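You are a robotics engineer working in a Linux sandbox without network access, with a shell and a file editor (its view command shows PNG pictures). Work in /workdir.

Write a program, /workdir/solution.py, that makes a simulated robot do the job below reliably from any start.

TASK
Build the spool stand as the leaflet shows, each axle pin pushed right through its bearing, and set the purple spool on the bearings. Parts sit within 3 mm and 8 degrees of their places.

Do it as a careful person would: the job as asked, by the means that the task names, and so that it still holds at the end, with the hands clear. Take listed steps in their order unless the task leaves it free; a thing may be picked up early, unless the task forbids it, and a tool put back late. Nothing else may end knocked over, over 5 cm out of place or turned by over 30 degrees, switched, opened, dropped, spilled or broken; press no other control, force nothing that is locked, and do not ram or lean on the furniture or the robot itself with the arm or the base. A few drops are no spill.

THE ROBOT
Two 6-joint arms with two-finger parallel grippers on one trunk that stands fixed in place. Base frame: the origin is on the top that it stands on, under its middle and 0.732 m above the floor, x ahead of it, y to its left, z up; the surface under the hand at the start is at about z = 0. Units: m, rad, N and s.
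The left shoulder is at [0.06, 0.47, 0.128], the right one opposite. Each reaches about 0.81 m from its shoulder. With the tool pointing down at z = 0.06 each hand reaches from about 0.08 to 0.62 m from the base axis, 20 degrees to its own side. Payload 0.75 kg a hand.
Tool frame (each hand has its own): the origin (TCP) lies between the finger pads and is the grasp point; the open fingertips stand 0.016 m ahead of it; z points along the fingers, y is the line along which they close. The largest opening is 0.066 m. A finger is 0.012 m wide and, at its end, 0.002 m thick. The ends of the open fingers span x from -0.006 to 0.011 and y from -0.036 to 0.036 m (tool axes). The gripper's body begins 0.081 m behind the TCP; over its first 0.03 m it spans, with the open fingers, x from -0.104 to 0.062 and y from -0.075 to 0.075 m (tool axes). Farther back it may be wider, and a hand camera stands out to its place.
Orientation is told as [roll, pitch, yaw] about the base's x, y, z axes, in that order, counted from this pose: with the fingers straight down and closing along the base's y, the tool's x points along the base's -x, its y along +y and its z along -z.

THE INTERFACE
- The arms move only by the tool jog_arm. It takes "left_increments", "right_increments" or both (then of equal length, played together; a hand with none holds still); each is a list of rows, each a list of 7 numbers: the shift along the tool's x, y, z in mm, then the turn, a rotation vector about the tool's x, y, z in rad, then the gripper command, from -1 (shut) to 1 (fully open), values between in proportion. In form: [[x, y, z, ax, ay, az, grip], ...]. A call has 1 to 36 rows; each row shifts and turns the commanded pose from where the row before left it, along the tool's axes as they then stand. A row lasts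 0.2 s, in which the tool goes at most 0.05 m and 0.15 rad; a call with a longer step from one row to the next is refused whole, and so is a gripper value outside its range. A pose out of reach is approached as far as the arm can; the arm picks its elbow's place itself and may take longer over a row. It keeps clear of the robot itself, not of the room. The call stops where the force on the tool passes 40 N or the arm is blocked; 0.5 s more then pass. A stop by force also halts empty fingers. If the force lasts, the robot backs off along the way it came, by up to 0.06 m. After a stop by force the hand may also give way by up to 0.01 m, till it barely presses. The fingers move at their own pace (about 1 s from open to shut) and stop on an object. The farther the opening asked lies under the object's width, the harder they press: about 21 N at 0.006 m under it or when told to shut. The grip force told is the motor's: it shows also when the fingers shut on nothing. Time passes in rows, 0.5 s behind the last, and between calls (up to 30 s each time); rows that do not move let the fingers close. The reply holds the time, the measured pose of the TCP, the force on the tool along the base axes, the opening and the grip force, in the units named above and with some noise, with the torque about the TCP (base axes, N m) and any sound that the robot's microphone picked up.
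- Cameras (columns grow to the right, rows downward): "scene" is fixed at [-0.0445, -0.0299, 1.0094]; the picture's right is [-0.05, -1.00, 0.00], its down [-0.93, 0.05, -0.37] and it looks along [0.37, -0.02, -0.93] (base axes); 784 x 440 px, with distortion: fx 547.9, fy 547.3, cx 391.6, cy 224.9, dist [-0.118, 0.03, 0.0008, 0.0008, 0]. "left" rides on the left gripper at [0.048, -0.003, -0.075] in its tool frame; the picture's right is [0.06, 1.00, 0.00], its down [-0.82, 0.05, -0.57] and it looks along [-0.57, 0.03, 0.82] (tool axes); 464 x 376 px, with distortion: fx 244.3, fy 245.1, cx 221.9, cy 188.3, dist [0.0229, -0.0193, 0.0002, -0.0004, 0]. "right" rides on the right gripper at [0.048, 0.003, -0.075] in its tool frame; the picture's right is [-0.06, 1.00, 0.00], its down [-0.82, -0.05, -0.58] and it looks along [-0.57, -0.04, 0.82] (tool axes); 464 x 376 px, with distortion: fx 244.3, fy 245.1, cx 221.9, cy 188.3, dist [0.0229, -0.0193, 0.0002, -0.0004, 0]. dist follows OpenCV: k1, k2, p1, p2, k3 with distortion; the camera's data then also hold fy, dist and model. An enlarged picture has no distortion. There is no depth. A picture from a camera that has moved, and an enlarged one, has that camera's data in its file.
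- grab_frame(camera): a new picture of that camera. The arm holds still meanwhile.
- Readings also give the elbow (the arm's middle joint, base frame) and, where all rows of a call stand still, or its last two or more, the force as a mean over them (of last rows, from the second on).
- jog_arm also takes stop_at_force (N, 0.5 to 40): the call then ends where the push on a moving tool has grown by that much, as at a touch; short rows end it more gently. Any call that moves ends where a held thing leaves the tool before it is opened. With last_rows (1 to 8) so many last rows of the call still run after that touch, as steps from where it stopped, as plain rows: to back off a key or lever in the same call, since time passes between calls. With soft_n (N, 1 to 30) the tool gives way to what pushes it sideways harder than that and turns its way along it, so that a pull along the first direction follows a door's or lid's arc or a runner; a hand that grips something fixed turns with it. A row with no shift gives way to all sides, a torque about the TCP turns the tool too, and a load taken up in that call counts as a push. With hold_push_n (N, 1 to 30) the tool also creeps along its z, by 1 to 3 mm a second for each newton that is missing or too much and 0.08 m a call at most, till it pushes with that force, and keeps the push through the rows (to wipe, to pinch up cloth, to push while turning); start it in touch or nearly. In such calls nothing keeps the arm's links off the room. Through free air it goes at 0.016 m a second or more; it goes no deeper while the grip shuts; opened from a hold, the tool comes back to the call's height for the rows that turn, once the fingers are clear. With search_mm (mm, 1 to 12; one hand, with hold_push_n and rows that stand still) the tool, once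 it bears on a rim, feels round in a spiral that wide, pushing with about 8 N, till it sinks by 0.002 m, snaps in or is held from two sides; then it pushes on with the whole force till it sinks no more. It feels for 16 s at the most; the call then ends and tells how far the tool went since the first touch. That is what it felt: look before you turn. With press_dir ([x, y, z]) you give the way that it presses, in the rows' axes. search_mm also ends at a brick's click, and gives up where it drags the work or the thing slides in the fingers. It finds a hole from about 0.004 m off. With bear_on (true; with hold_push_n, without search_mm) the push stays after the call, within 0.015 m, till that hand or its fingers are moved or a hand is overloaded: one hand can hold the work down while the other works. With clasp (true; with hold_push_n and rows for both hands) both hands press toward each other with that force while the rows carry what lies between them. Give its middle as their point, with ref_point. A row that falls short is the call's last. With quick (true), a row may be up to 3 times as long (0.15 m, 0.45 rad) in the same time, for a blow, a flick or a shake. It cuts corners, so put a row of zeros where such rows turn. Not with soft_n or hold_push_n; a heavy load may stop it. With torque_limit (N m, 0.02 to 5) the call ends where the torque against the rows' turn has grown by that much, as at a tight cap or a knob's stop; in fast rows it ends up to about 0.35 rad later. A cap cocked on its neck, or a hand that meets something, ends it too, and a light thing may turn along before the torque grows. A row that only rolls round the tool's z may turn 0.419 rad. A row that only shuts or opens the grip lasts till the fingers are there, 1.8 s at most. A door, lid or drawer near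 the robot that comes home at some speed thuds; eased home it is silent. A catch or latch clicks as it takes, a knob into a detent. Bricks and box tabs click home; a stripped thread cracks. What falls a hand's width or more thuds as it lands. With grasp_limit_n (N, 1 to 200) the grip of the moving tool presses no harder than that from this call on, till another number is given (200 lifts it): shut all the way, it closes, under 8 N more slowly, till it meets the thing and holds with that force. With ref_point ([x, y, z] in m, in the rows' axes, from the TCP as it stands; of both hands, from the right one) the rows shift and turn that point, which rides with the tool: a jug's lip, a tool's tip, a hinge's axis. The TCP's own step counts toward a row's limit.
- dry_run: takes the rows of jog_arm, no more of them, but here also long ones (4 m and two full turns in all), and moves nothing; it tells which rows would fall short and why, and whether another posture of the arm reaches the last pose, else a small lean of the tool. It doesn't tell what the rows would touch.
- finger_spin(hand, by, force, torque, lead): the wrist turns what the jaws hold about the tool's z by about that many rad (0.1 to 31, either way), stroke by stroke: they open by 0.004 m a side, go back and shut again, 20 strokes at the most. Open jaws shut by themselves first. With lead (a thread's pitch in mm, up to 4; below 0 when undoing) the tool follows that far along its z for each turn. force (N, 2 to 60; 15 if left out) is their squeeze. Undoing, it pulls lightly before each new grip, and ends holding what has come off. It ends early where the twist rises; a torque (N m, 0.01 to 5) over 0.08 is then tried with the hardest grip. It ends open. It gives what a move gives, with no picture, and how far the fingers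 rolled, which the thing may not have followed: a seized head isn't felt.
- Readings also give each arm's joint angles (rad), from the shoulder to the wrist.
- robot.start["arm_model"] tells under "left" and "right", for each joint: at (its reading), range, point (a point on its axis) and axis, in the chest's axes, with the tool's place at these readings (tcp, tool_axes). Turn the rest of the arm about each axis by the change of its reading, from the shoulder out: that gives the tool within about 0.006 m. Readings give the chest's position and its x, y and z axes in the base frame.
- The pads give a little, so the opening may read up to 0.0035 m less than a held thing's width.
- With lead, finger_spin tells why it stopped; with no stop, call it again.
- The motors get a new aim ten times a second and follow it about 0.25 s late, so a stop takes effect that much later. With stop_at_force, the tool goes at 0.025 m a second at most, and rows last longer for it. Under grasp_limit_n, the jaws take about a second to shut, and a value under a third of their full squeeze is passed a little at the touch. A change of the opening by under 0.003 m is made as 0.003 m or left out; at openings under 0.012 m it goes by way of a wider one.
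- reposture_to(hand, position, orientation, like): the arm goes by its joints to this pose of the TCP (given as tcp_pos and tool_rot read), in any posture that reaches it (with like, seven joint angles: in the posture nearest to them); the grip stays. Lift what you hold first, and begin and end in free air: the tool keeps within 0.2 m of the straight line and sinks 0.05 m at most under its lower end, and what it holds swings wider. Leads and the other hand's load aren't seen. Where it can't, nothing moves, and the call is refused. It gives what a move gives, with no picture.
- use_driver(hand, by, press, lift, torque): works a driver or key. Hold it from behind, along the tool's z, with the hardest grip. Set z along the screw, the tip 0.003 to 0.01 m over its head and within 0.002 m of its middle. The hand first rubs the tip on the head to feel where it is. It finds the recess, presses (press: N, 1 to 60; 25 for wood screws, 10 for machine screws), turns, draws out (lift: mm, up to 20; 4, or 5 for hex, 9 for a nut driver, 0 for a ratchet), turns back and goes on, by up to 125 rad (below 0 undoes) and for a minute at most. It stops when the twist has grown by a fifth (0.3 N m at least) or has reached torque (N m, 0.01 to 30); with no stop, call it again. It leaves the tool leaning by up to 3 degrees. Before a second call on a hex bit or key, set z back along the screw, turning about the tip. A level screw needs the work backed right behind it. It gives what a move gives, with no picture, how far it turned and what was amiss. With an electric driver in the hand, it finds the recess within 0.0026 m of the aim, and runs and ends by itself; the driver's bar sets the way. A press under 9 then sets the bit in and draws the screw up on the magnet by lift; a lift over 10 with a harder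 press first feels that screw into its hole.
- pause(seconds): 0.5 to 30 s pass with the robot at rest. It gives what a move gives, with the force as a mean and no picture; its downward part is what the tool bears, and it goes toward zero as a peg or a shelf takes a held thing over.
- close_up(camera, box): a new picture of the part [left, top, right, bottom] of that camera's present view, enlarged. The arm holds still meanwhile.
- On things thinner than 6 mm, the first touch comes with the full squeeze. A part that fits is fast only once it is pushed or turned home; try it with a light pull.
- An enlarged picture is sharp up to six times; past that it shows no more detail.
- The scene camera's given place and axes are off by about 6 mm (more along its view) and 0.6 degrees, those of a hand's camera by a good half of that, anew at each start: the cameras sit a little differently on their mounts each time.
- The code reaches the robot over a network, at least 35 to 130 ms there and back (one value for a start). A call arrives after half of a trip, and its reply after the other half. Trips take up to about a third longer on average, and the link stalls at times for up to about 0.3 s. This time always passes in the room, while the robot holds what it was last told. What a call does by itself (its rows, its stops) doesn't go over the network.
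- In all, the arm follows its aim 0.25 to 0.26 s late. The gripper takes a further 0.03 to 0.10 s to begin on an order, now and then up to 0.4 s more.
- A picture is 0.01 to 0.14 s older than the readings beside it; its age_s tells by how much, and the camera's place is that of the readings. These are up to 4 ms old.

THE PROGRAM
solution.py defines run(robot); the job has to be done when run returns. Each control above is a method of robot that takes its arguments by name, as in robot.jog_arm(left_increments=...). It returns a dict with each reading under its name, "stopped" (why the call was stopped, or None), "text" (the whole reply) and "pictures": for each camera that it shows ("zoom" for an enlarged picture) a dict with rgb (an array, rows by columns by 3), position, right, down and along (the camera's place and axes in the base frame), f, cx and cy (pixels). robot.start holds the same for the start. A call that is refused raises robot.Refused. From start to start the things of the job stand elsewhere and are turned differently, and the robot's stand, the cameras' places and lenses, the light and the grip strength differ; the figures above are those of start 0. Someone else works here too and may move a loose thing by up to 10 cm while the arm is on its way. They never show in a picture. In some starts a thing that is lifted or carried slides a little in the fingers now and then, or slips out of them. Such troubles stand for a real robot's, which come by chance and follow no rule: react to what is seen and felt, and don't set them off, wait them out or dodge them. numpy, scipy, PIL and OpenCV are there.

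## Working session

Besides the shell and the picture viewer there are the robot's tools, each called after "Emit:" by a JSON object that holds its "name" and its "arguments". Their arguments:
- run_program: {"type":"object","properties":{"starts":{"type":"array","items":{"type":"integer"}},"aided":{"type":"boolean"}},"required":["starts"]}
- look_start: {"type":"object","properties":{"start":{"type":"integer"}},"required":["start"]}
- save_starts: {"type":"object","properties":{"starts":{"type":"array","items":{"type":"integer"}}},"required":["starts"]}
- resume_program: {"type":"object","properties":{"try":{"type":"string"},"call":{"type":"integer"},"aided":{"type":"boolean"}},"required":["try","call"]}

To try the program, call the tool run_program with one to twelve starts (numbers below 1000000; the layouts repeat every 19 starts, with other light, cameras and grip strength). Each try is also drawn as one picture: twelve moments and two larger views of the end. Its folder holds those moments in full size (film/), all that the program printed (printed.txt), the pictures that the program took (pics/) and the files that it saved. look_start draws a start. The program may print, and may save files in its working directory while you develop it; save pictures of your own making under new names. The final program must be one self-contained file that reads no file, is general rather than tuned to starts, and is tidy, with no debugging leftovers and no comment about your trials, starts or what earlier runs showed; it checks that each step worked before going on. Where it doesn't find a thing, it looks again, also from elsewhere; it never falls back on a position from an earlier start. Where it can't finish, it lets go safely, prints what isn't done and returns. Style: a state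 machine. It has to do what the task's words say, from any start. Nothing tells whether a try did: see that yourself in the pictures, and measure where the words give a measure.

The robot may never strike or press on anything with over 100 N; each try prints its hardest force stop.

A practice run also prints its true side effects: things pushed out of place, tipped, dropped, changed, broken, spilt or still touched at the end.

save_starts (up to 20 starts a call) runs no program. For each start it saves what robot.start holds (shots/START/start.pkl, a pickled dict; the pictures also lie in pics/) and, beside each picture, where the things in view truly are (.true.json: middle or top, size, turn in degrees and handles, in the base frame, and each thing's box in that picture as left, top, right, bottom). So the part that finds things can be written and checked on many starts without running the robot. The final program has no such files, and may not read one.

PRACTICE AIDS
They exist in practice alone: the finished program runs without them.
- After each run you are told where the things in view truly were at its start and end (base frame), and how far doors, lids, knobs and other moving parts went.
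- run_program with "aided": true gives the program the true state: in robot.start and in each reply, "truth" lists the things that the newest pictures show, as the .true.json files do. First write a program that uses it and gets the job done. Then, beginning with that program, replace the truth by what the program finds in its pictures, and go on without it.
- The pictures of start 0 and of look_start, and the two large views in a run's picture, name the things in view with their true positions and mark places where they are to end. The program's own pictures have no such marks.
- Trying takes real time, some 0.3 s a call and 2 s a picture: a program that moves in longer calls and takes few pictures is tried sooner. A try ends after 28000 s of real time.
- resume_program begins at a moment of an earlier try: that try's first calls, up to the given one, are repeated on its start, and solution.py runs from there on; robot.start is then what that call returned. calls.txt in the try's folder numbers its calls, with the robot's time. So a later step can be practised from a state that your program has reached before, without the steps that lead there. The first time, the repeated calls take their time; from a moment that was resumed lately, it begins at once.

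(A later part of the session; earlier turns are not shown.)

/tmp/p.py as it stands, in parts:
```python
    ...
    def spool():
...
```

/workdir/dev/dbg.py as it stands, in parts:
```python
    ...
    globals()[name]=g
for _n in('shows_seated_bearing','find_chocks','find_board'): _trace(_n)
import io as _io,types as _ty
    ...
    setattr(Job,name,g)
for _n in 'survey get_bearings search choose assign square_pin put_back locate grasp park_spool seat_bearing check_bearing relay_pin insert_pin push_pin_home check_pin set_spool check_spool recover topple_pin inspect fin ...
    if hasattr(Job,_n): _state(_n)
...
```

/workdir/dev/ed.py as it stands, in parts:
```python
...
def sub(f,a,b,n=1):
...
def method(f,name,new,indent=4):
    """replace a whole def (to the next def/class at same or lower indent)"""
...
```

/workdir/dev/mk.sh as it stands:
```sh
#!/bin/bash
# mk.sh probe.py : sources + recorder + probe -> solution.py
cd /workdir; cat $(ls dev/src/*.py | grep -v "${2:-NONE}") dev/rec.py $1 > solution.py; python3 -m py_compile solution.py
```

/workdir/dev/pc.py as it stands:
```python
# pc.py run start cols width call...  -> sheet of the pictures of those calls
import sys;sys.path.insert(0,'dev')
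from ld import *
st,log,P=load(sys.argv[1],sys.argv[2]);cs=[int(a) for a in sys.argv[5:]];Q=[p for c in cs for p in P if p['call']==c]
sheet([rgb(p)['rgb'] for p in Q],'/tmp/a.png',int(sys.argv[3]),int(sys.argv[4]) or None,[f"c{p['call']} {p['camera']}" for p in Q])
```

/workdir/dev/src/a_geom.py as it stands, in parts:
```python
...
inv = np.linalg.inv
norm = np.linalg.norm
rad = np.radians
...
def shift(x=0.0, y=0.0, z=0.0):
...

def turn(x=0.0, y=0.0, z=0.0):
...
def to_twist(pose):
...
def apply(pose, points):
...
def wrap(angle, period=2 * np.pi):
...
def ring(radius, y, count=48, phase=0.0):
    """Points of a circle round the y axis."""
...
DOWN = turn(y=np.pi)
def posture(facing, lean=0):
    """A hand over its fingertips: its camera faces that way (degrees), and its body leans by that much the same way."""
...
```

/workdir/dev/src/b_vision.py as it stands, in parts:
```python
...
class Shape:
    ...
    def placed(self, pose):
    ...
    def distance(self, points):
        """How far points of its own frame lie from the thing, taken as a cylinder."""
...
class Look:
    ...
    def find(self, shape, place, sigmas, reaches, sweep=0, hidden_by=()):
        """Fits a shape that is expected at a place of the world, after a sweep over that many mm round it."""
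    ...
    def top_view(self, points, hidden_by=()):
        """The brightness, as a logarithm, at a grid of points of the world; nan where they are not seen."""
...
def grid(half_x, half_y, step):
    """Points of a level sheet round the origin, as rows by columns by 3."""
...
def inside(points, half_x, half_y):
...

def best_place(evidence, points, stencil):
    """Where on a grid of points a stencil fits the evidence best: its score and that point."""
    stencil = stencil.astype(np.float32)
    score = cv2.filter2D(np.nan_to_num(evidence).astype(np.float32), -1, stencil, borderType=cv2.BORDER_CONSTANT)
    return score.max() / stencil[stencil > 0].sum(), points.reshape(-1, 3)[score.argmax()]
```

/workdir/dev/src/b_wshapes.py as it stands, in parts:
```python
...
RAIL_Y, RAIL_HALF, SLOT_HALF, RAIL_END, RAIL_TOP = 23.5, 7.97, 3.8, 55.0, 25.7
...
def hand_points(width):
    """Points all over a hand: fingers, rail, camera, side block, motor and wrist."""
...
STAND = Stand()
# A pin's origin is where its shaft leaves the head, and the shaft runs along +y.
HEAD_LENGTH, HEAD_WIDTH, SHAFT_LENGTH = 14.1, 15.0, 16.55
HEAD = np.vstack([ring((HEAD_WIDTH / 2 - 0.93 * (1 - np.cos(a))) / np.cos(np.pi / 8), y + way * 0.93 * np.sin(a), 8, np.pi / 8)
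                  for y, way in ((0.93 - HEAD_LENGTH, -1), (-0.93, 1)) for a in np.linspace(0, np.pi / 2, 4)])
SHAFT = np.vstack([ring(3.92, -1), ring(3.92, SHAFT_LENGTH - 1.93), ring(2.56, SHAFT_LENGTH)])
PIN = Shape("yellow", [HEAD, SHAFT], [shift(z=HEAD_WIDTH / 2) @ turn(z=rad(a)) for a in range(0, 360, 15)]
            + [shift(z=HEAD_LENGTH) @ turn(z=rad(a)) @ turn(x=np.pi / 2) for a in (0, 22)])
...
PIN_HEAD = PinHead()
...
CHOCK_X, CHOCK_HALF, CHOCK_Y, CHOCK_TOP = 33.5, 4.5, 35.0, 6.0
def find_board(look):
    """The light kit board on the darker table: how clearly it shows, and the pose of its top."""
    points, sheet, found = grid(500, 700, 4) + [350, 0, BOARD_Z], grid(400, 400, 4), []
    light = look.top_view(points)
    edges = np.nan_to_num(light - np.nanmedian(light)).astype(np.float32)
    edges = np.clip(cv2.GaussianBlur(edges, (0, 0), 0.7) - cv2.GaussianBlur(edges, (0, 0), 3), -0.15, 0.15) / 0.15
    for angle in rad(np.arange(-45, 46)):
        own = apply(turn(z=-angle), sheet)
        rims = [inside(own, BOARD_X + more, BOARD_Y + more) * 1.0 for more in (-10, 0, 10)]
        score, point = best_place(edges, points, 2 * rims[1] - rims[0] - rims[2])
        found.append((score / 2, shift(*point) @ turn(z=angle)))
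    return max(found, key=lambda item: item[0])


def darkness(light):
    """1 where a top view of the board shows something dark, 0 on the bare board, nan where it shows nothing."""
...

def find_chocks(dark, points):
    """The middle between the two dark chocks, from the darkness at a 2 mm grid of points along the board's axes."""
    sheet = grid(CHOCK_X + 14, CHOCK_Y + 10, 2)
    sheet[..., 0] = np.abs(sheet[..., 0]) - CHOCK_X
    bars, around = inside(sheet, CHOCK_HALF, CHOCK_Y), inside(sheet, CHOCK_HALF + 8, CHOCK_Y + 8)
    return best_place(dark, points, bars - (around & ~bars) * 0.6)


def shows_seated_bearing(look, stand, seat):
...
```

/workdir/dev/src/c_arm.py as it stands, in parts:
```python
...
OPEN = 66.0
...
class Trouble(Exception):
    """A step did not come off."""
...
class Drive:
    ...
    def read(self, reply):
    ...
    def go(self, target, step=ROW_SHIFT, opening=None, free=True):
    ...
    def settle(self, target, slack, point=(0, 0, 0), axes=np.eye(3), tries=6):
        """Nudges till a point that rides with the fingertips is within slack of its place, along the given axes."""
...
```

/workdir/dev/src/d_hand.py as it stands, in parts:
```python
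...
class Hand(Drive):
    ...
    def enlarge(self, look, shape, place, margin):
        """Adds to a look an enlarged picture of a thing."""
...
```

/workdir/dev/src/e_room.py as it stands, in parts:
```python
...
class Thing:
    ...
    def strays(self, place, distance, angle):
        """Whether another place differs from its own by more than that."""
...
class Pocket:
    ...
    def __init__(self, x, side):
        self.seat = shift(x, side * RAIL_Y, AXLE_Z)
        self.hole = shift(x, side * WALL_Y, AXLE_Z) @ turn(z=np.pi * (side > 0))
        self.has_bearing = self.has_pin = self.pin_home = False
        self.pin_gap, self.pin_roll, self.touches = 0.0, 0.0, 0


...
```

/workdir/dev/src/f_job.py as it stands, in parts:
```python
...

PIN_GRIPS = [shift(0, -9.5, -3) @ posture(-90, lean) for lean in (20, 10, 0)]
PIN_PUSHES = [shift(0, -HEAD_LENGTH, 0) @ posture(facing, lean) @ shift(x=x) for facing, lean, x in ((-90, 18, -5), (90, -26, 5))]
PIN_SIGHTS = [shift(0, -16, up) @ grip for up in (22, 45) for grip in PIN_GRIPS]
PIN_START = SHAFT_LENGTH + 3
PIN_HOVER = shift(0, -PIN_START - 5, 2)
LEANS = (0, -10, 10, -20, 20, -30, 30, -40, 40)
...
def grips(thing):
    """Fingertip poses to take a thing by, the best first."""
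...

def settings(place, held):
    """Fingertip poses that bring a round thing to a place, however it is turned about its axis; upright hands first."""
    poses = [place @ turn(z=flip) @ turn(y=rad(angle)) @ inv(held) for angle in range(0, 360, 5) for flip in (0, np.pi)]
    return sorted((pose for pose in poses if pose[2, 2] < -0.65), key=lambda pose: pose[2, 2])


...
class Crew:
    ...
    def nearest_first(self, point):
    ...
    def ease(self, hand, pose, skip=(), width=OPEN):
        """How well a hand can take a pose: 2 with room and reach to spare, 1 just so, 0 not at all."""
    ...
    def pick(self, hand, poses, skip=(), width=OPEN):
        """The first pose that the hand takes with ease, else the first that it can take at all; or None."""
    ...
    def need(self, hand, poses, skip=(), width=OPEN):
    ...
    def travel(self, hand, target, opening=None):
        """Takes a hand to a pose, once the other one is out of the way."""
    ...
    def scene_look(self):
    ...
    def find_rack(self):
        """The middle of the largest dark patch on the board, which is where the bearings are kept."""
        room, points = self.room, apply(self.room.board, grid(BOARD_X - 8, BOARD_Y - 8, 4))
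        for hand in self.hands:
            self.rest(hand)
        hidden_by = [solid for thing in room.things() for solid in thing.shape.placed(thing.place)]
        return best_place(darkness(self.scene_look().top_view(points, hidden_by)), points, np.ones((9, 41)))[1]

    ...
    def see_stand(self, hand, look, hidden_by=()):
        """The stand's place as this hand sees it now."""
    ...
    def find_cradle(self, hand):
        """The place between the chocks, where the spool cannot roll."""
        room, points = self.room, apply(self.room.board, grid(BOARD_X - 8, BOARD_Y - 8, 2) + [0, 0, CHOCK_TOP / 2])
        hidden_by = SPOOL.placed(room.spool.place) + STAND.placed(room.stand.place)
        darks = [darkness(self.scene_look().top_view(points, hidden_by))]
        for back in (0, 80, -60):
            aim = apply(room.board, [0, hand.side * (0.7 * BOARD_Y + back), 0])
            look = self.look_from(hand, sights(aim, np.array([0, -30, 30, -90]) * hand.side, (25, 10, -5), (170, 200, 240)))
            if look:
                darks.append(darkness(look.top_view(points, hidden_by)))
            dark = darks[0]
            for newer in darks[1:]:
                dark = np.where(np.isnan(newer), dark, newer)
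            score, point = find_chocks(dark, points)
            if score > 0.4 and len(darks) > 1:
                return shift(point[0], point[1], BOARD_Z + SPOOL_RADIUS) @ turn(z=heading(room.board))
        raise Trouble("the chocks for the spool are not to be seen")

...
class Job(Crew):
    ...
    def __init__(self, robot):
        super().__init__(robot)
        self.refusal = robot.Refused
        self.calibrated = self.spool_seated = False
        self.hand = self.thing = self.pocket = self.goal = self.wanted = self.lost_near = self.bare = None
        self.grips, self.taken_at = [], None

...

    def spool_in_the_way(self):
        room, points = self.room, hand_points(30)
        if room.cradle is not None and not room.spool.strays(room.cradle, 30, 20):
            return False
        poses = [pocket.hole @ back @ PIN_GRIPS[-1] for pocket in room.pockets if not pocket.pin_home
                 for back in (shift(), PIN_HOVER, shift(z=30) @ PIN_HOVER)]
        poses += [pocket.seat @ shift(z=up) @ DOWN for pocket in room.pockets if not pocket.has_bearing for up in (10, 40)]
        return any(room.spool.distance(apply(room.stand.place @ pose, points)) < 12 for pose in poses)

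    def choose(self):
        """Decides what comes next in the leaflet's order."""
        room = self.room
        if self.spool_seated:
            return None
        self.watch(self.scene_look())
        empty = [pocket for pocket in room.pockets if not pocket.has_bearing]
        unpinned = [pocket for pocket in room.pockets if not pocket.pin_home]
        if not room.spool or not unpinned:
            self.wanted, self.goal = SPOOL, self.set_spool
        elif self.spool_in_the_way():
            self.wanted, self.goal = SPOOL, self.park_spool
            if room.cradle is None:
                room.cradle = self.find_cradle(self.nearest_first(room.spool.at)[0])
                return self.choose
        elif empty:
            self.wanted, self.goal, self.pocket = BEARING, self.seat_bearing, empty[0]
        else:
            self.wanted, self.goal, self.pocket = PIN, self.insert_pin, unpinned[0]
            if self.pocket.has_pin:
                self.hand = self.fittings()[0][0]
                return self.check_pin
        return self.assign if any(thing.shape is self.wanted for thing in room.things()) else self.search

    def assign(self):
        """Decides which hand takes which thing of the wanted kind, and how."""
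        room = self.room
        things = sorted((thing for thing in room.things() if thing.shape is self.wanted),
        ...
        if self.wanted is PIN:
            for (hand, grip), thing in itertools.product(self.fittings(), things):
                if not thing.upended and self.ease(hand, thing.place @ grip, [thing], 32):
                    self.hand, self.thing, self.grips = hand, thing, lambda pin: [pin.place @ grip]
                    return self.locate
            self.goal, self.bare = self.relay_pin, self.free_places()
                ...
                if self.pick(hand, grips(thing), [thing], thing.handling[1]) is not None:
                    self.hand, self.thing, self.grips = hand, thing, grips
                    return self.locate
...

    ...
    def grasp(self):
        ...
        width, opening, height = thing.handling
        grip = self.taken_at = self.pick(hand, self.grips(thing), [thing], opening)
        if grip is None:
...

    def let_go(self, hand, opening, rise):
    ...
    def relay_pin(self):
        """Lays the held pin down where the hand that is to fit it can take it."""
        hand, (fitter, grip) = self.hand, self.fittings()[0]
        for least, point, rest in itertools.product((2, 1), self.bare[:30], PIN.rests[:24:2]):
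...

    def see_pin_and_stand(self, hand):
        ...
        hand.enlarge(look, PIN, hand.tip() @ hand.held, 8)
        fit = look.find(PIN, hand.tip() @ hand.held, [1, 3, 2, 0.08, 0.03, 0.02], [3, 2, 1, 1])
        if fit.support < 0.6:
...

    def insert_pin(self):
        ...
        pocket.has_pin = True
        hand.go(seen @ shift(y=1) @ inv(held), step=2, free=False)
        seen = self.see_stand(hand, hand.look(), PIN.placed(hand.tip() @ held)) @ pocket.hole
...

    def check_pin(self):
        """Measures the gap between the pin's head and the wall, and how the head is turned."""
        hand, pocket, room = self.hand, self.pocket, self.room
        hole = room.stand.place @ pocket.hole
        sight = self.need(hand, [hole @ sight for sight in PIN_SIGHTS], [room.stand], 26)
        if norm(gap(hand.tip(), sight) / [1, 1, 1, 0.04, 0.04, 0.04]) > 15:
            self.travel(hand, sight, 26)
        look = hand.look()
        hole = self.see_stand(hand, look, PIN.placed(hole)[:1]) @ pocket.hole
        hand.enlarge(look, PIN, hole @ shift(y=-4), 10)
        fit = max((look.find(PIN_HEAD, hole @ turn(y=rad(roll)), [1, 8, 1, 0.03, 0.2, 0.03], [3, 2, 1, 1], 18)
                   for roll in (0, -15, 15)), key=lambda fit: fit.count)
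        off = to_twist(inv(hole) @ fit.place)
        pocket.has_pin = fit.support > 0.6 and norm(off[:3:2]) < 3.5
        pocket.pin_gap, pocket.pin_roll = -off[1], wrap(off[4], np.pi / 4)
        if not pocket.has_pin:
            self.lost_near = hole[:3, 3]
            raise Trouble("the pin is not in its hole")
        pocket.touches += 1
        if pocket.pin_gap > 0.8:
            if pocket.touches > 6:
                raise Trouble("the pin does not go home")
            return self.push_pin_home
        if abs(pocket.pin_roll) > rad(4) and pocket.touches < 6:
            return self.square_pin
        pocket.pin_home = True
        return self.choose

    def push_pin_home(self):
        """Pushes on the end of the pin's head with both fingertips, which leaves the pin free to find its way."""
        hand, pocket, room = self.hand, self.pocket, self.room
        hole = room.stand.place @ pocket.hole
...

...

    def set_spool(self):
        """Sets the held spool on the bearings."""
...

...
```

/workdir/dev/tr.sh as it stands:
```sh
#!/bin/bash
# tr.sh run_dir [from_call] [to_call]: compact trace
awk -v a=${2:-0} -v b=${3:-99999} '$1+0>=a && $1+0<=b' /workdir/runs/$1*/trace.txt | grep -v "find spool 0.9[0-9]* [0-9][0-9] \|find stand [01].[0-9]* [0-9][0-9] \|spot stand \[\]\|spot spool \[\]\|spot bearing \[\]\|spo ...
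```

```bash
cd /workdir; python3 - <<'E'
import sys;sys.path.insert(0,'dev')
from ed import *
sub(S,"14.1, 15.0, 16.55","14.25, 15.15, 16.75")
sub(S,"ring(3.92, -1), ring(3.92, SHAFT_LENGTH - 1.93), ring(2.56, SHAFT_LENGTH)","ring(3.97, -1), ring(3.97, SHAFT_LENGTH - 1.95), ring(2.6, SHAFT_LENGTH)")
s=open(J).read();a=s.index('PIN_GRIPS = ');b=s.index('PIN_START = ')
open(J,'w').write(s[:a]+'''PIN_GRIPS = [shift(0, y, z) @ posture(-90, lean) for lean, y, z in ((20, -9.5, -3), (0, -9.5, -3), (-20, -10.7, -1.2), (-30, -11.3, -0.3))]
'''+s[b:])
sub(J,'''def settings(place, held):''','''def pinches(hole, gap):
    """Fingertip poses with one finger behind the head of a pin that stands out by a gap, and one behind the rail."""
    middle = hole @ shift(y=RAIL_HALF - (HEAD_LENGTH + gap) / 2)
    return [middle @ posture(facing, lean) @ shift(z=-3.2) for lean in LEANS[:7] for facing in (0, 180)]


def settings(place, held):''')
method(J,'spool_in_the_way','''
    def spool_in_the_way(self):
        room, points = self.room, hand_points(46)
        if room.cradle is not None and not room.spool.strays(room.cradle, 30, 20):
            return False
        pockets = [pocket for pocket in room.pockets if not pocket.pin_home]
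        poses = [room.stand.place @ pocket.hole @ shift(z=up) @ DOWN for pocket in pockets for up in (3, 30)]
        return (any(room.spool.distance(apply(pose, points)) < 15 for pose in poses)
                or not all(self.fittings(pocket) for pocket in pockets))
''')
sub(J,'''            if self.pocket.has_pin:
                self.hand = self.fittings()[0][0]
                return self.check_pin
''','''            if self.pocket.has_pin:
                return self.check_pin
''')
sub(J,'''            for (hand, grip), thing in itertools.product(self.fittings(), things):
''','''            fittings = self.fittings(self.pocket)
            if not fittings:
                raise Trouble("no hand can get at the pin's hole")
            for (hand, grip), thing in itertools.product(fittings, things):
''')
sub(J,"self.hand, self.thing, self.grips = hand, thing, lambda pin: [pin.place @ grip]","self.hand, self.thing, self.pin_grip = hand, thing, grip")
sub(J,"self.hand, self.thing, self.grips = hand, thing, grips","self.hand, self.thing = hand, thing")
sub(J,"self.grips, self.taken_at = [], None","self.pin_grip = self.taken_at = None")
sub(J,"grip = self.taken_at = self.pick(hand, self.grips(thing), [thing], opening)",
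"""poses = [thing.place @ self.pin_grip] if self.goal == self.insert_pin else grips(thing)
        grip = self.taken_at = self.pick(hand, poses, [thing], opening)""")
method(J,'fittings','''
    def fittings(self, pocket):
        """The hands and grips with which a pocket's pin is best pushed in."""
        stand, hole = self.room.stand, self.room.stand.place @ pocket.hole
        options = list(itertools.product(self.nearest_first(apply(hole, [0, -100, 0])), PIN_GRIPS))
        eases = [min(self.ease(hand, hole @ back @ grip, [stand], 26) for back in (PIN_HOVER, shift())) for hand, grip in options]
        return [option for option, ease in zip(options, eases) if ease == max(eases) > 0]
''')
sub(J,"self.hand, self.fittings()[0]","self.hand, self.fittings(self.pocket)[0]")
sub(J,"[1, 3, 2, 0.08, 0.03, 0.02], [3, 2, 1, 1])","[1, 3, 2, 0.08, 0.03, 0.02], [3, 2, 1, 1],\n                        hidden_by=STAND.placed(self.room.stand.place)[1:])")
sub(J,"hand.go(seen @ shift(y=1) @ inv(held), step=2, free=False)","hand.go(seen @ shift(y=-2.5) @ inv(held), step=2, free=False)")
method(J,'check_pin','''
    def check_pin(self):
        """Measures the gap between the pin's head and the wall, and how the head is turned."""
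        pocket, room = self.pocket, self.room
        hole = room.stand.place @ pocket.hole
        options = ((hand, self.pick(hand, pinches(hole, 2), [room.stand], 46)) for hand in self.nearest_first(hole[:3, 3]))
        hand, pinch = next((option for option in options if option[1] is not None), (self.hand, None))
        if pinch is None:
            raise Trouble("no hand can get at the pin")
        self.hand = hand
        self.travel(hand, shift(z=24) @ pinch, 46)
        look = hand.look()
        hole = self.see_stand(hand, look, PIN.placed(hole @ shift(y=-2))[:1]) @ pocket.hole
        hand.enlarge(look, PIN, hole @ shift(y=-4), 10)
        fit = max((look.find(PIN_HEAD, hole @ turn(y=rad(roll)), [1, 8, 1, 0.03, 0.2, 0.03], [3, 2, 1, 1], 18)
                   for roll in (0, -15, 15)), key=lambda fit: fit.count)
        off = to_twist(inv(hole) @ fit.place)
        pocket.has_pin, pocket.pin_gap = fit.support > 0.6 and norm(off[:3:2]) < 3.5, -off[1]
        if not pocket.has_pin:
            self.lost_near = hole[:3, 3]
            raise Trouble("the pin is not in its hole")
        pocket.touches += 1
        if pocket.pin_gap > 1.2:
            if pocket.touches > 6:
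                raise Trouble("the pin does not go home")
            return self.press_pin
        if abs(wrap(off[4], np.pi / 4)) > rad(4) and pocket.touches < 6:
            return self.square_pin
        pocket.pin_home = True
        return self.choose
''')
s=open(J).read();a=s.index('    def push_pin_home');b=s.index('    def set_spool')
open(J,'w').write(s[:a]+'''    def press_pin(self):
        """Pinches the pin home between its head and the rail, so that the stand is not pushed along."""
        hand, pocket, room = self.hand, self.pocket, self.room
        hole, opening = room.stand.place @ pocket.hole, min(2 * RAIL_HALF + HEAD_LENGTH + pocket.pin_gap + 10, OPEN)
        pinch = self.need(hand, pinches(hole, pocket.pin_gap), [room.stand], opening)
        hand.go(shift(z=14) @ pinch, step=8, opening=opening)
        hand.go(pinch, step=5)
        hand.settle(pinch, [1.2, 1.5, 0.8], axes=hole[:3, :3])
        hand.grip(0)
        self.let_go(hand, 44, 22)
        return self.check_pin

    def square_pin(self):
        """Takes the pin's head between the fingers once more, which turns a flat of it to the top."""
        room, fittings = self.room, self.fittings(self.pocket)
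        if not fittings:
            raise Trouble("no hand can get at the pin's head")
        hand, grip = self.hand, _ = fittings[0]
        self.travel(hand, shift(z=20) @ room.stand.place @ self.pocket.hole @ grip, 26)
        hole = self.see_stand(hand, hand.look(), PIN.placed(room.stand.place @ self.pocket.hole)[:1]) @ self.pocket.hole
        hand.go(hole @ shift(y=-2) @ grip, step=6)
        hand.settle(hole @ shift(y=-2) @ grip, [0.6, 1, 1], axes=hole[:3, :3])
        hand.grip(0)
        self.let_go(hand, 26, 22)
        return self.check_pin

'''+s[b:])
sub(R,"self.pin_gap, self.pin_roll, self.touches = 0.0, 0.0, 0","self.pin_gap, self.touches = 0.0, 0")
method(S,'find_chocks','''
def find_chocks(dark, points):
    """The middle between the two dark chocks, from the darkness at a 2 mm grid of points along the board's axes."""
    sheet = grid(CHOCK_X + 14, CHOCK_Y + 10, 2)
    sheet[..., 0] = np.abs(sheet[..., 0]) - CHOCK_X
    bars, around = inside(sheet, CHOCK_HALF, CHOCK_Y), inside(sheet, CHOCK_HALF + 8, CHOCK_Y + 8)
    return best_place(correlate(1.5 * dark - 0.5, bars) - 1.4 * correlate(dark, around & ~bars), points)
''',0)
method(V,'best_place','''
def correlate(evidence, stencil):
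    """At each point of a grid, the evidence under a stencil as a share of the stencil's positive weight."""
    stencil = stencil.astype(np.float32) / stencil[stencil > 0].sum()
    return cv2.filter2D(np.nan_to_num(evidence).astype(np.float32), -1, stencil.astype(np.float32), borderType=cv2.BORDER_CONSTANT)


def best_place(score, points):
    """The best score on a grid of points, and that point."""
    return score.max(), points.reshape(-1, 3)[score.argmax()]
''',0)
sub(S,"best_place(edges, points, 2 * rims[1] - rims[0] - rims[2])","best_place(correlate(edges, 2 * rims[1] - rims[0] - rims[2]), points)")
sub(J,"return best_place(darkness(self.scene_look().top_view(points, hidden_by)), points, np.ones((9, 41)))[1]","return best_place(correlate(darkness(self.scene_look().top_view(points, hidden_by)), np.ones((9, 41))), points)[1]")
sub(J,"score > 0.4 and len(darks) > 1","score > 0.3 and len(darks) > 1")
sub(D,"push_pin_home","press_pin")
E
dev/mk.sh dev/dbg.py; tail -5 dev/src/b_vision.py
```

```text
def best_place(score, points):
    """The best score on a grid of points, and that point."""
    return score.max(), points.reshape(-1, 3)[score.argmax()]
```

Emit:
{"name": "run_program", "arguments": {"starts": [9,0]}}

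```text
start 9: the program ran to its end; ended at 626 s after 384 calls; force stops 0; side effects: none; picture: runs/017_start9/film.png
truly, at the start (base frame, m): ball bearing middle [0.333, 0.265, 0.02], turned 0.0 degrees; axle pin middle [0.221, 0.265, 0.017], turned -90.0 degrees; ball bearing middle [0.333, 0.217, 0.02], turned 0.0 degrees; axle pin middle [0.221, 0.213, 0.017], turned -90.0 degrees; ball bearing middle [0.333, 0.169, 0.02], turned 0.0 degrees; axle pin middle [0.221, 0.161, 0.017], turned -90.0 degrees; ball bearing middle [0.334, 0.121, 0.02], turned 0.0 degrees; axle pin middle [0.221, 0.109, 0.017], turned -90.0 degrees; small filament spool middle [0.289, -0.156, 0.079], turned 85.0 degrees; stand base middle [0.265, -0.025, 0.022], turned -90.0 degrees; stand kit board middle [0.275, -0.025, 0.009], turned -90.0 degrees; spool stand leaflet middle [0.542, -0.017, 0.133], turned -91.0 degrees
truly, at the end (base frame, m): ball bearing middle [0.234, 0.014, 0.026], turned -13.0 degrees; axle pin middle [0.221, 0.266, 0.017], turned -90.0 degrees; ball bearing middle [0.304, -0.002, 0.026], turned -13.0 degrees; axle pin middle [0.222, -0.038, 0.026], turned -13.0 degrees; ball bearing middle [0.224, -0.032, 0.026], turned -12.0 degrees; axle pin middle [0.222, 0.158, 0.017], turned -90.0 degrees; ball bearing middle [0.293, -0.048, 0.026], turned -13.0 degrees; axle pin middle [0.292, -0.054, 0.026], turned -13.0 degrees; small filament spool middle [0.294, -0.257, 0.08], turned 92.0 degrees
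Trouble in insert_pin: the pin pushed the stand along and did not go in
Trouble in insert_pin: the pin pushed the stand along and did not go in
Trouble in insert_pin: the pin pushed the stand along and did not go in
Trouble in insert_pin: the pin pushed the stand along and did not go in
Trouble in insert_pin: the pin pushed the stand along and did not go in
Not done: 2 pin(s), 1 spool not in place.
calls 384

start 0: the program ran to its end; ended at 599 s after 345 calls; force stops 0; side effects: none; picture: runs/017_start0/film.png
truly, at the start (base frame, m): ball bearing middle [0.384, 0.315, 0.02], turned 0.0 degrees; axle pin middle [0.271, 0.315, 0.017], turned -90.0 degrees; ball bearing middle [0.384, 0.267, 0.02], turned 0.0 degrees; axle pin middle [0.271, 0.263, 0.017], turned -90.0 degrees; ball bearing middle [0.384, 0.219, 0.02], turned 0.0 degrees; axle pin middle [0.271, 0.211, 0.017], turned -90.0 degrees; ball bearing middle [0.384, 0.171, 0.02], turned 0.0 degrees; axle pin middle [0.271, 0.159, 0.017], turned -90.0 degrees; small filament spool middle [0.372, -0.214, 0.079], turned 7.0 degrees; stand base middle [0.315, 0.025, 0.022], turned -90.0 degrees; stand kit board middle [0.325, 0.025, 0.009], turned -90.0 degrees
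truly, at the end (base frame, m): ball bearing middle [0.288, 0.057, 0.026], turned -12.0 degrees; axle pin middle [0.273, 0.313, 0.017], turned -90.0 degrees; ball bearing middle [0.359, 0.042, 0.026], turned -12.0 degrees; axle pin middle [0.276, 0.005, 0.026], turned -12.0 degrees; ball bearing middle [0.278, 0.012, 0.026], turned -12.0 degrees; axle pin middle [0.271, 0.208, 0.017], turned -90.0 degrees; ball bearing middle [0.349, -0.004, 0.026], turned 168.0 degrees; axle pin middle [0.347, -0.01, 0.026], turned -12.0 degrees; small filament spool middle [0.372, -0.214, 0.079], turned 7.0 degrees
Trouble in press_pin: the left hand cannot reach [359.   1.  44.]
Trouble in insert_pin: the pin pushed the stand along and did not go in
Trouble in insert_pin: the pin pushed the stand along and did not go in
Trouble in insert_pin: the pin pushed the stand along and did not go in
Trouble in insert_pin: the pin pushed the stand along and did not go in
Not done: 2 pin(s), 1 spool not in place.
calls 345
```

```bash
cd /workdir; f=017_start9; n=$(grep -m1 INSERT_PIN runs/$f/trace.txt | cut -d' ' -f1); dev/tr.sh $f $((n-8)) $((n+75)) | sed 's/ q \[.*//' | cut -c1-130
```

```text
142 LOCATE left t 
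145 spot pin [(216, 103, 17, -90)]
145 find pin 0.99 181 at [215.9 102.7 17.2 -0.1 -0 -90 ] moved [0 -0 0.6 -0.1 -0.1 0 ]
145 GRASP left t 
148 settle True [0 0.5 -0.6 -0.3 -0 -0 ]
149 grip 0 -> 14.1
150 go [-0.7 1.1 -0.8 0.2 -0.1 -0.1] w 14.1 [3.2 -7.3 -0.4]
150 INSERT_PIN left t 250.8
153 find pin 0.99 159 at [298.5 -85.5 29.4 0.7 0.5 0.1] moved [-0.1 1.6 0.1 0.8 0.4 1.1]
153 find stand 1.0 380 at [259.8 -31.5 9.6 0.2 -0.2 -0.9] moved [-3 -2 0.6 0.2 -0.2 0 ]
153 pin in hand [-0.1 -12.2 -0.4] tip at hole [3.3 -5.1 2 ] [0.5 0.7 1 ]
160 settle False [-0.9 0.8 -1.2 0.4 -0.2 -0.1]
162 find pin 0.99 134 at [295.2 -84.7 28.7 -0.5 0 -0.8] moved [0 0.2 0.1 -0.2 -0.1 -0 ]
162 find stand 0.94 404 at [259.9 -31.6 9.7 0.2 -0.1 -0.9] moved [0.1 0.1 0.7 0.2 -0.1 -0 ]
162 pin in hand [-0.1 -12.4 -0.5] tip at hole [0.2 -4.2 1 ] [-0.7 0.1 0.1]
167 settle True [-0.2 -0.2 -0.1 0.1 0.1 -0.3]
169 find pin 1.0 127 at [295.1 -84 27.6 -1.7 -0.1 -0.7] moved [0 0.1 -0.1 -1.6 0 -0.1]
169 find stand 0.96 414 at [260 -31.7 9.7 0.1 -0 -1 ] moved [0.1 0.1 0.7 0.1 -0 -0 ]
169 pin in hand [-0.1 -12.4 -0.8] tip at hole [-0.1 -3.5 -0.5] [-1.8 -0.2 0.3]
170 go [-0.7 0.2 0.6 0.2 -0.1 -0.1] w 14.1 [6.5 -14 2 ]
171 find stand 0.99 271 at [259 -27.9 9.8 0.4 -0.1 0.7] moved [-1.1 3.9 0.8 0.4 -0.1 1.6]
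172 go [1 0.4 0.4 0 -0.1 0.2] w 14.1 [1.3 -2.5 -0.1]
172 !! Trouble('the pin pushed the stand along and did not go in')
172 RECOVER left t 278.0
173 go [0.7 0 1.2 0 -0.2 -0 ] w 14.1 [-1.9 2.5 -2.5]
174 INSERT_PIN left t 
177 find pin 1.0 155 at [294.6 -83.9 27.9 2.3 0.1 0.8] moved [0 -0.1 0.2 2.2 -0.2 -0.1]
177 find stand 0.91 371 at [259.4 -28.7 9.3 0.2 0.3 0.3] moved [0.3 -0.7 0.3 0.2 0.3 -0.3]
177 pin in hand [-0.2 -12.3 -0.5] tip at hole [-1.4 -7.1 1.6] [2.1 -0.2 0.5]
181 settle True [0.3 0 0.5 -0.4 -0.3 0.1]
183 find pin 1.0 125 at [295.3 -80.7 26.2 -1.7 0.5 0 ] moved [0 0.2 -0.1 -2.2 -0.1 -0.1]
183 find stand 0.92 396 at [259.7 -28.7 9.5 0.1 0.3 0.2] moved [0.1 0.1 0.5 0.1 0.3 -0.2]
183 pin in hand [-0.1 -12.5 -0.8] tip at hole [-0.6 -3.9 -1.5] [-1.8 0.2 -0.1]
189 settle True [-0.3 0.4 0.2 0.5 0.2 -0.3]
191 find pin 1.0 128 at [296.2 -80.9 26.7 -1.1 0 0.3] moved [0 -0.1 -0.1 -0.6 -0 -0 ]
191 find stand 0.93 401 at [260 -28.4 9.5 0.1 0.4 0.1] moved [0.2 0.3 0.5 0.1 0.4 -0.1]
191 pin in hand [-0.2 -12.4 -0.8] tip at hole [-0.1 -4.2 -0.7] [-1.2 -0.4 0.3]
192 go [-0.9 -0.1 0.2 0.2 0.1 -0.2] w 14.1 [5.5 -10.3 0.7]
193 find stand 1.0 264 at [260.5 -27.1 9.7 0.4 -0.1 1.2] moved [0.4 1.4 0.7 0.4 -0.1 1.1]
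194 grip 26 -> 26.0
195 CHECK_PIN left t 304.7
198 find stand 1.0 365 at [262.6 -19.8 9.1 -0.3 0.3 -0.7] moved [2.2 7.4 0.1 -0.3 0.3 -1.8]
199 find head 0.96 195 at [298.9 -56.6 27.2 -0.4 8.6 -2 ] moved [0.5 -5.2 0.2 -0.2 8.4 -1.2]
199 find head 0.99 153 at [298.7 -56.6 27.2 -0.8 -8.2 -1.9] moved [0.4 -5.2 0.1 -0.7 6.5 -1.1]
199 find head 0.96 194 at [298.9 -56.6 27.1 -0.4 8.7 -2 ] moved [0.5 -5.2 0.3 -0.1 -6.6 -1.2]
199 PRESS_PIN right t 
201 settle True [1.1 1.4 -0.6 0.1 0.1 -0.1]
202 grip 0 -> 29.0
203 grip 44 -> 44.0
204 CHECK_PIN right t 328.7
206 find stand 0.99 336 at [263.3 -22.8 9.1 -0.3 0.2 -1.6] moved [0.5 -3.5 0.1 -0.3 0.2 -0.8]
207 find head 0.87 182 at [298.5 -54.7 26.9 -0.4 12.7 -1.7] moved [-0 0.4 -0.2 -0.3 12.5 -0.1]
207 find head 0.9 134 at [298.4 -54.8 26.7 -1.2 -8.3 -2.1] moved [-0.2 0.3 -0.3 -0.9 6.6 -0.3]
207 find head 0.87 182 at [298.5 -54.7 26.9 -0.3 12.8 -1.7] moved [-0 0.4 -0.1 -0.3 -2.4 -0.1]
207 SQUARE_PIN right t 
209 find stand 0.99 368 at [262.4 -23.8 8.7 0 -0 -1.8] moved [-1 -1.3 -0.3 0 -0 -0.1]
211 settle True [0 0.8 -0.3 0.4 0.1 -0 ]
212 grip 0 -> 14.7
213 grip 26 -> 25.7
214 CHECK_PIN right t 342.9
216 find stand 1.0 344 at [262.9 -22.3 9.4 -0.3 0.1 -1.6] moved [0.5 1.5 0.4 -0.3 0.1 0.1]
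217 find head 0.99 199 at [298.2 -54.2 27.2 -0.3 11.2 -2 ] moved [0.1 0.3 -0.1 -0.3 11.1 -0.3]
217 find head 0.99 155 at [298.3 -54.3 26.7 -0.7 -5.4 -2.1] moved [-0 0.3 -0.6 -0.5 9.5 -0.4]
217 find head 0.99 199 at [298.2 -54.2 27.2 -0.3 11.3 -2 ] moved [0.1 0.3 -0.1 -0.2 -3.8 -0.3]
217 SQUARE_PIN right t 
219 find stand 0.99 371 at [262.2 -23.5 8.5 0.1 0.1 -1.8] moved [-0.8 -1.5 -0.5 0.1 0.1 -0.2]
222 settle True [0.3 -0.8 -0.1 0.3 0.1 0.1]
223 grip 0 -> 14.7
224 grip 26 -> 25.7
225 CHECK_PIN right t 360.8
```

```bash
cd /workdir; python3 dev/pc.py 17 9 4 390 168 169 171 191 193 198 199 207
```

```text
(no output)
```

View /tmp/a.png

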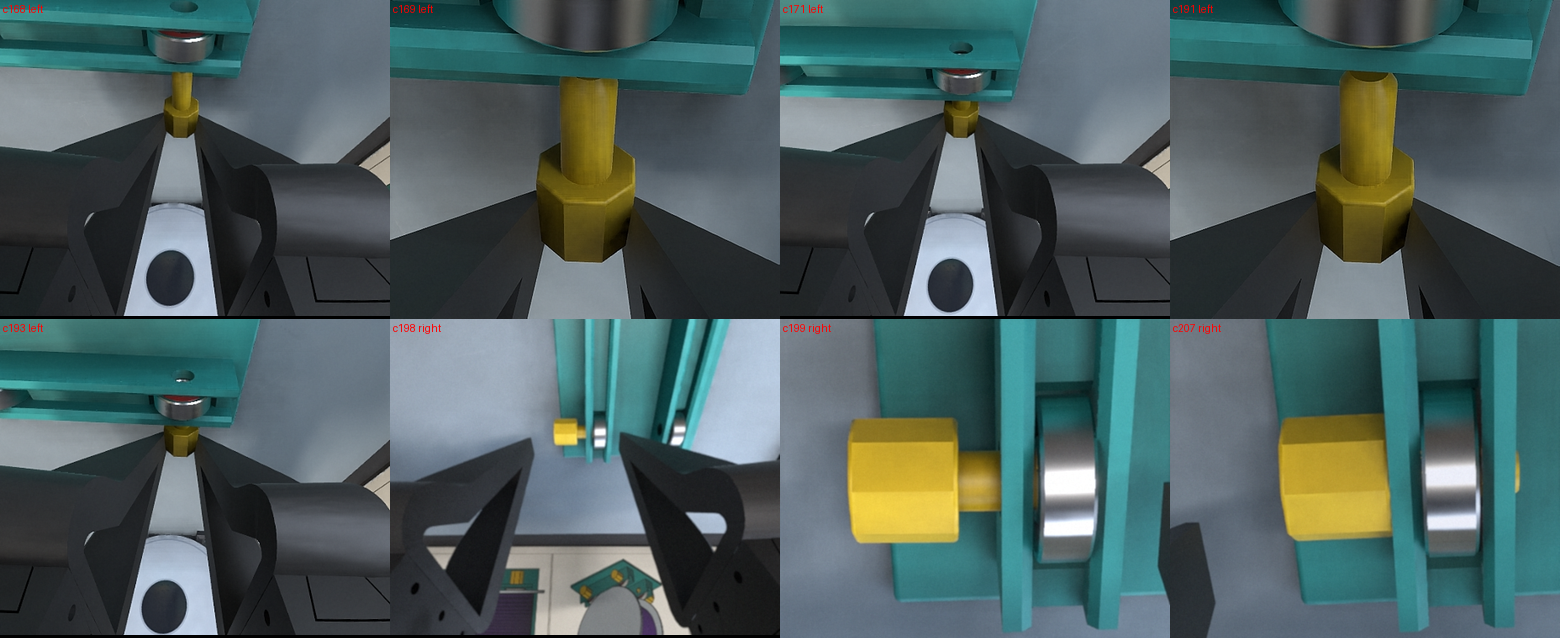

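```bash
cd /workdir; for f in 017_start9 017_start0; do echo $f; awk '/INSERT_PIN/{p=1} /CHECK_PIN|RECOVER/{p=0} p' runs/$f/trace.txt | grep "INSERT\|tip at\|  go \|find stand" | awk '/tip at/{t=$0;next} /find stand/{s=$0; if(g){print t; print g; print s; g=""}; next} /  go /{if(t){g=$0}; next} /INSERT/{print; t="";g=""}' | sed 's/  */ /g; s/\[ /[/g; s/pin in hand//; s/find stand.* at//; s/ w 14.*//' | paste - - - - | cut -c1-250; grep "find head" runs/$f/trace.txt | awk 'NR%3==1' | sed 's/  */ /g; s/\[ /[/g;s/ at .*moved//' | tr '\n' ';'; echo; done
```

```text
017_start9
150 INSERT_PIN left t 250.8	169  [-0.1 -12.4 -0.8] tip at hole [-0.1 -3.5 -0.5] [-1.8 -0.2 0.3]	170 go [-0.7 0.2 0.6 0.2 -0.1 -0.1]	171  [259. -27.9 9.8 0.4 -0.1 0.7] moved [-1.1 3.9 0.8 0.4 -0.1 1.6]
174 INSERT_PIN left t 	191  [-0.2 -12.4 -0.8] tip at hole [-0.1 -4.2 -0.7] [-1.2 -0.4 0.3]	192 go [-0.9 -0.1 0.2 0.2 0.1 -0.2]	193  [260.5 -27.1 9.7 0.4 -0.1 1.2] moved [0.4 1.4 0.7 0.4 -0.1 1.1]
257 INSERT_PIN left t 420.3	272  [-0.1 -13.7 0.5] tip at hole [-0.5 -4.1 -0.5] [-0.8 0.2 -0.1]	273 go [-2.6 0.4 0.9 0.2 0.3 -0.2]	274  [262.1 -22.9 10. 0.6 -0.2 -2.6] moved [2.8 5.4 1. 0.6 -0.2 -2.2]
277 INSERT_PIN left t 	285  [-0.1 -13.8 1.7] tip at hole [0.1 -3.8 -0.2] [-1.4 0.4 0.1]	286 go [-2.4 0.7 -1.3 0.3 0.2 0.2]	287  [262.8 -13.8 9.8 0.4 -0.2 -6.9] moved [0.8 10.1 0.8 0.4 -0.2 -5. ]
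304 INSERT_PIN left t 494.7	312  [-0.1 -13. -1.5] tip at hole [0.1 -3.1 -0.9] [-2.5 0.4 -0.2]	313 go [-1.5 -2.5 0.1 -0.1 -0.1 -0.1]	314  [263.7 -11.8 9.7 0.6 -0.1 -8.1] moved [1. 2.2 0.7 0.6 -0.1 -1.1]
337 INSERT_PIN left t 553.3	349  [-0.1 -11.3 -1.2] tip at hole [0.2 -1.3 -0.5] [-0.4 0.1 0. ]	350 go [-0.2 0.6 0. -0.1 0.2 0.1]	351  [263.1 -16.8 8.9 -0.1 0.2 -10. ] moved [-1.5 -5.4 -0.1 -0.1 0.2 -2.3]
354 INSERT_PIN left t 	374  [-0.1 -11.3 -1.1] tip at hole [0.8 -2.7 0.6] [-0.5 -0.2 0.1]	375 go [-0.9 0.6 0. -0.1 -0. -0.1]	376  [260.6 -22.9 8.9 -0.1 0.2 -13. ] moved [-1.1 -6.7 -0.1 -0.2 0.2 -3.4]
199 find head 0.96 195 [0.5 -5.2 0.2 -0.2 8.4 -1.2];207 find head 0.87 182 [-0. 0.4 -0.2 -0.3 12.5 -0.1];217 find head 0.99 199 [0.1 0.3 -0.1 -0.3 11.1 -0.3];228 find head 0.99 199 [0.2 0.3 -0.2 -0.3 10.6 -0.5];237 find head 0.99 200 [0.3 0.3 -0.1 -0.5 10.6 -0. ];248 find head 1.0 200 [0.1 0.3 -0.2 -0.4 10.6 -0.4];320 find head 0.97 224 [0.3 -3.4 0.5 -0.9 0.1 0.9];328 find head 0.96 218 [0.3 0.1 0.3 -0.4 2.4 -0.1];
017_start0
123 INSERT_PIN left t 208.6	131  [-0.1 -12.5 -0.1] tip at hole [-0.4 -3.8 0.4] [-1.1 0.3 -0.2]	132 go [-0.7 0.2 0.4 0.1 -0. 0.1]	133  [322.3 31.3 9.5 0.5 -0.2 2.5] moved [0.1 1.3 0.5 0.5 -0.2 0.6]
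200 INSERT_PIN left t 367.2	203 INSERT_PIN left t 	212  [-0.1 -11.9 1.7] tip at hole [-0.7 -2.8 0.5] [-0.6 0.5 -0.5]	213 go [-1. 0.9 0.7 0.2 -0.1 -0.2]
214  [330.1 29.7 10. 0.5 -0.2 -2.3] moved [2.2 8. 1. 0.5 -0.2 -3.9]	217 INSERT_PIN left t 	232  [-0.1 -11.8 1.7] tip at hole [-0.2 -3.9 0.7] [-0.5 0.2 -0.2]	233 go [0.3 -0.1 0.6 0.2 -0.2 0. ]
234  [330.3 35.2 9.8 1.1 -0.1 -4.7] moved [0.2 5.2 0.8 1.1 -0.1 -2.8]	252 INSERT_PIN left t 444.1	270  [-0.2 -11. -3.3] tip at hole [-0.8 -3.4 -0.4] [-0.3 -0.1 -0.1]	271 go [-0.3 -0. 0.8 0.2 -0.1 -0.1]
272  [331.6 39.7 10. 0.2 -0.7 -6.9] moved [0.7 5.4 1. 0.2 -0.7 -2.6]	275 INSERT_PIN left t 	283  [-0.2 -11. -3.2] tip at hole [-0.2 -2.7 -0.8] [-0.3 -0.2 0.3]	284 go [0.5 -0.6 0.7 -0. 0. -0.2]
285  [331.5 41.7 10.1 0.1 -0.6 -8.4] moved [-0.3 2.1 1.1 0.1 -0.6 -1.4]	324 INSERT_PIN left t 554.4	328 INSERT_PIN left t 	336  [-0.1 -11.2 0.9] tip at hole [0.3 -3.3 -0.8] [0.2 0.4 0.4]
337 go [-0. -2.4 2.2 -0.3 -0.2 0. ]	338  [327. 32.9 8.7 -0.4 0.4 -10.8] moved [-0.9 -8.5 -0.3 -0.4 0.4 -3.8]		
138 find head 0.96 194 [0.3 -4.5 -0.2 -1.2 10. -0.3];145 find head 0.94 196 [0.4 -4.4 -0.1 -0.6 9.1 -1.1];153 find head 0.99 201 [0.6 0.4 -0.3 -0.3 10.2 -0.1];169 find head 0.93 191 [0. -0.3 -0.5 -2.8 10.7 -1.9];181 find head 0.92 79 [-0.4 -1.8 0.1 -0.7 10.9 -0.2];191 find head 0.99 201 [0.1 0.1 -0.2 -2. 10.4 -1.5];290 find head 0.95 228 [0.4 -4.1 -0.1 -0.8 6. 0.9];300 find head 1.0 201 [0.2 0.3 -0.6 -1.9 10.7 -1.1];313 find head 0.98 227 [-0.1 -0. 0.1 -1. -2.3 0.2];
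```

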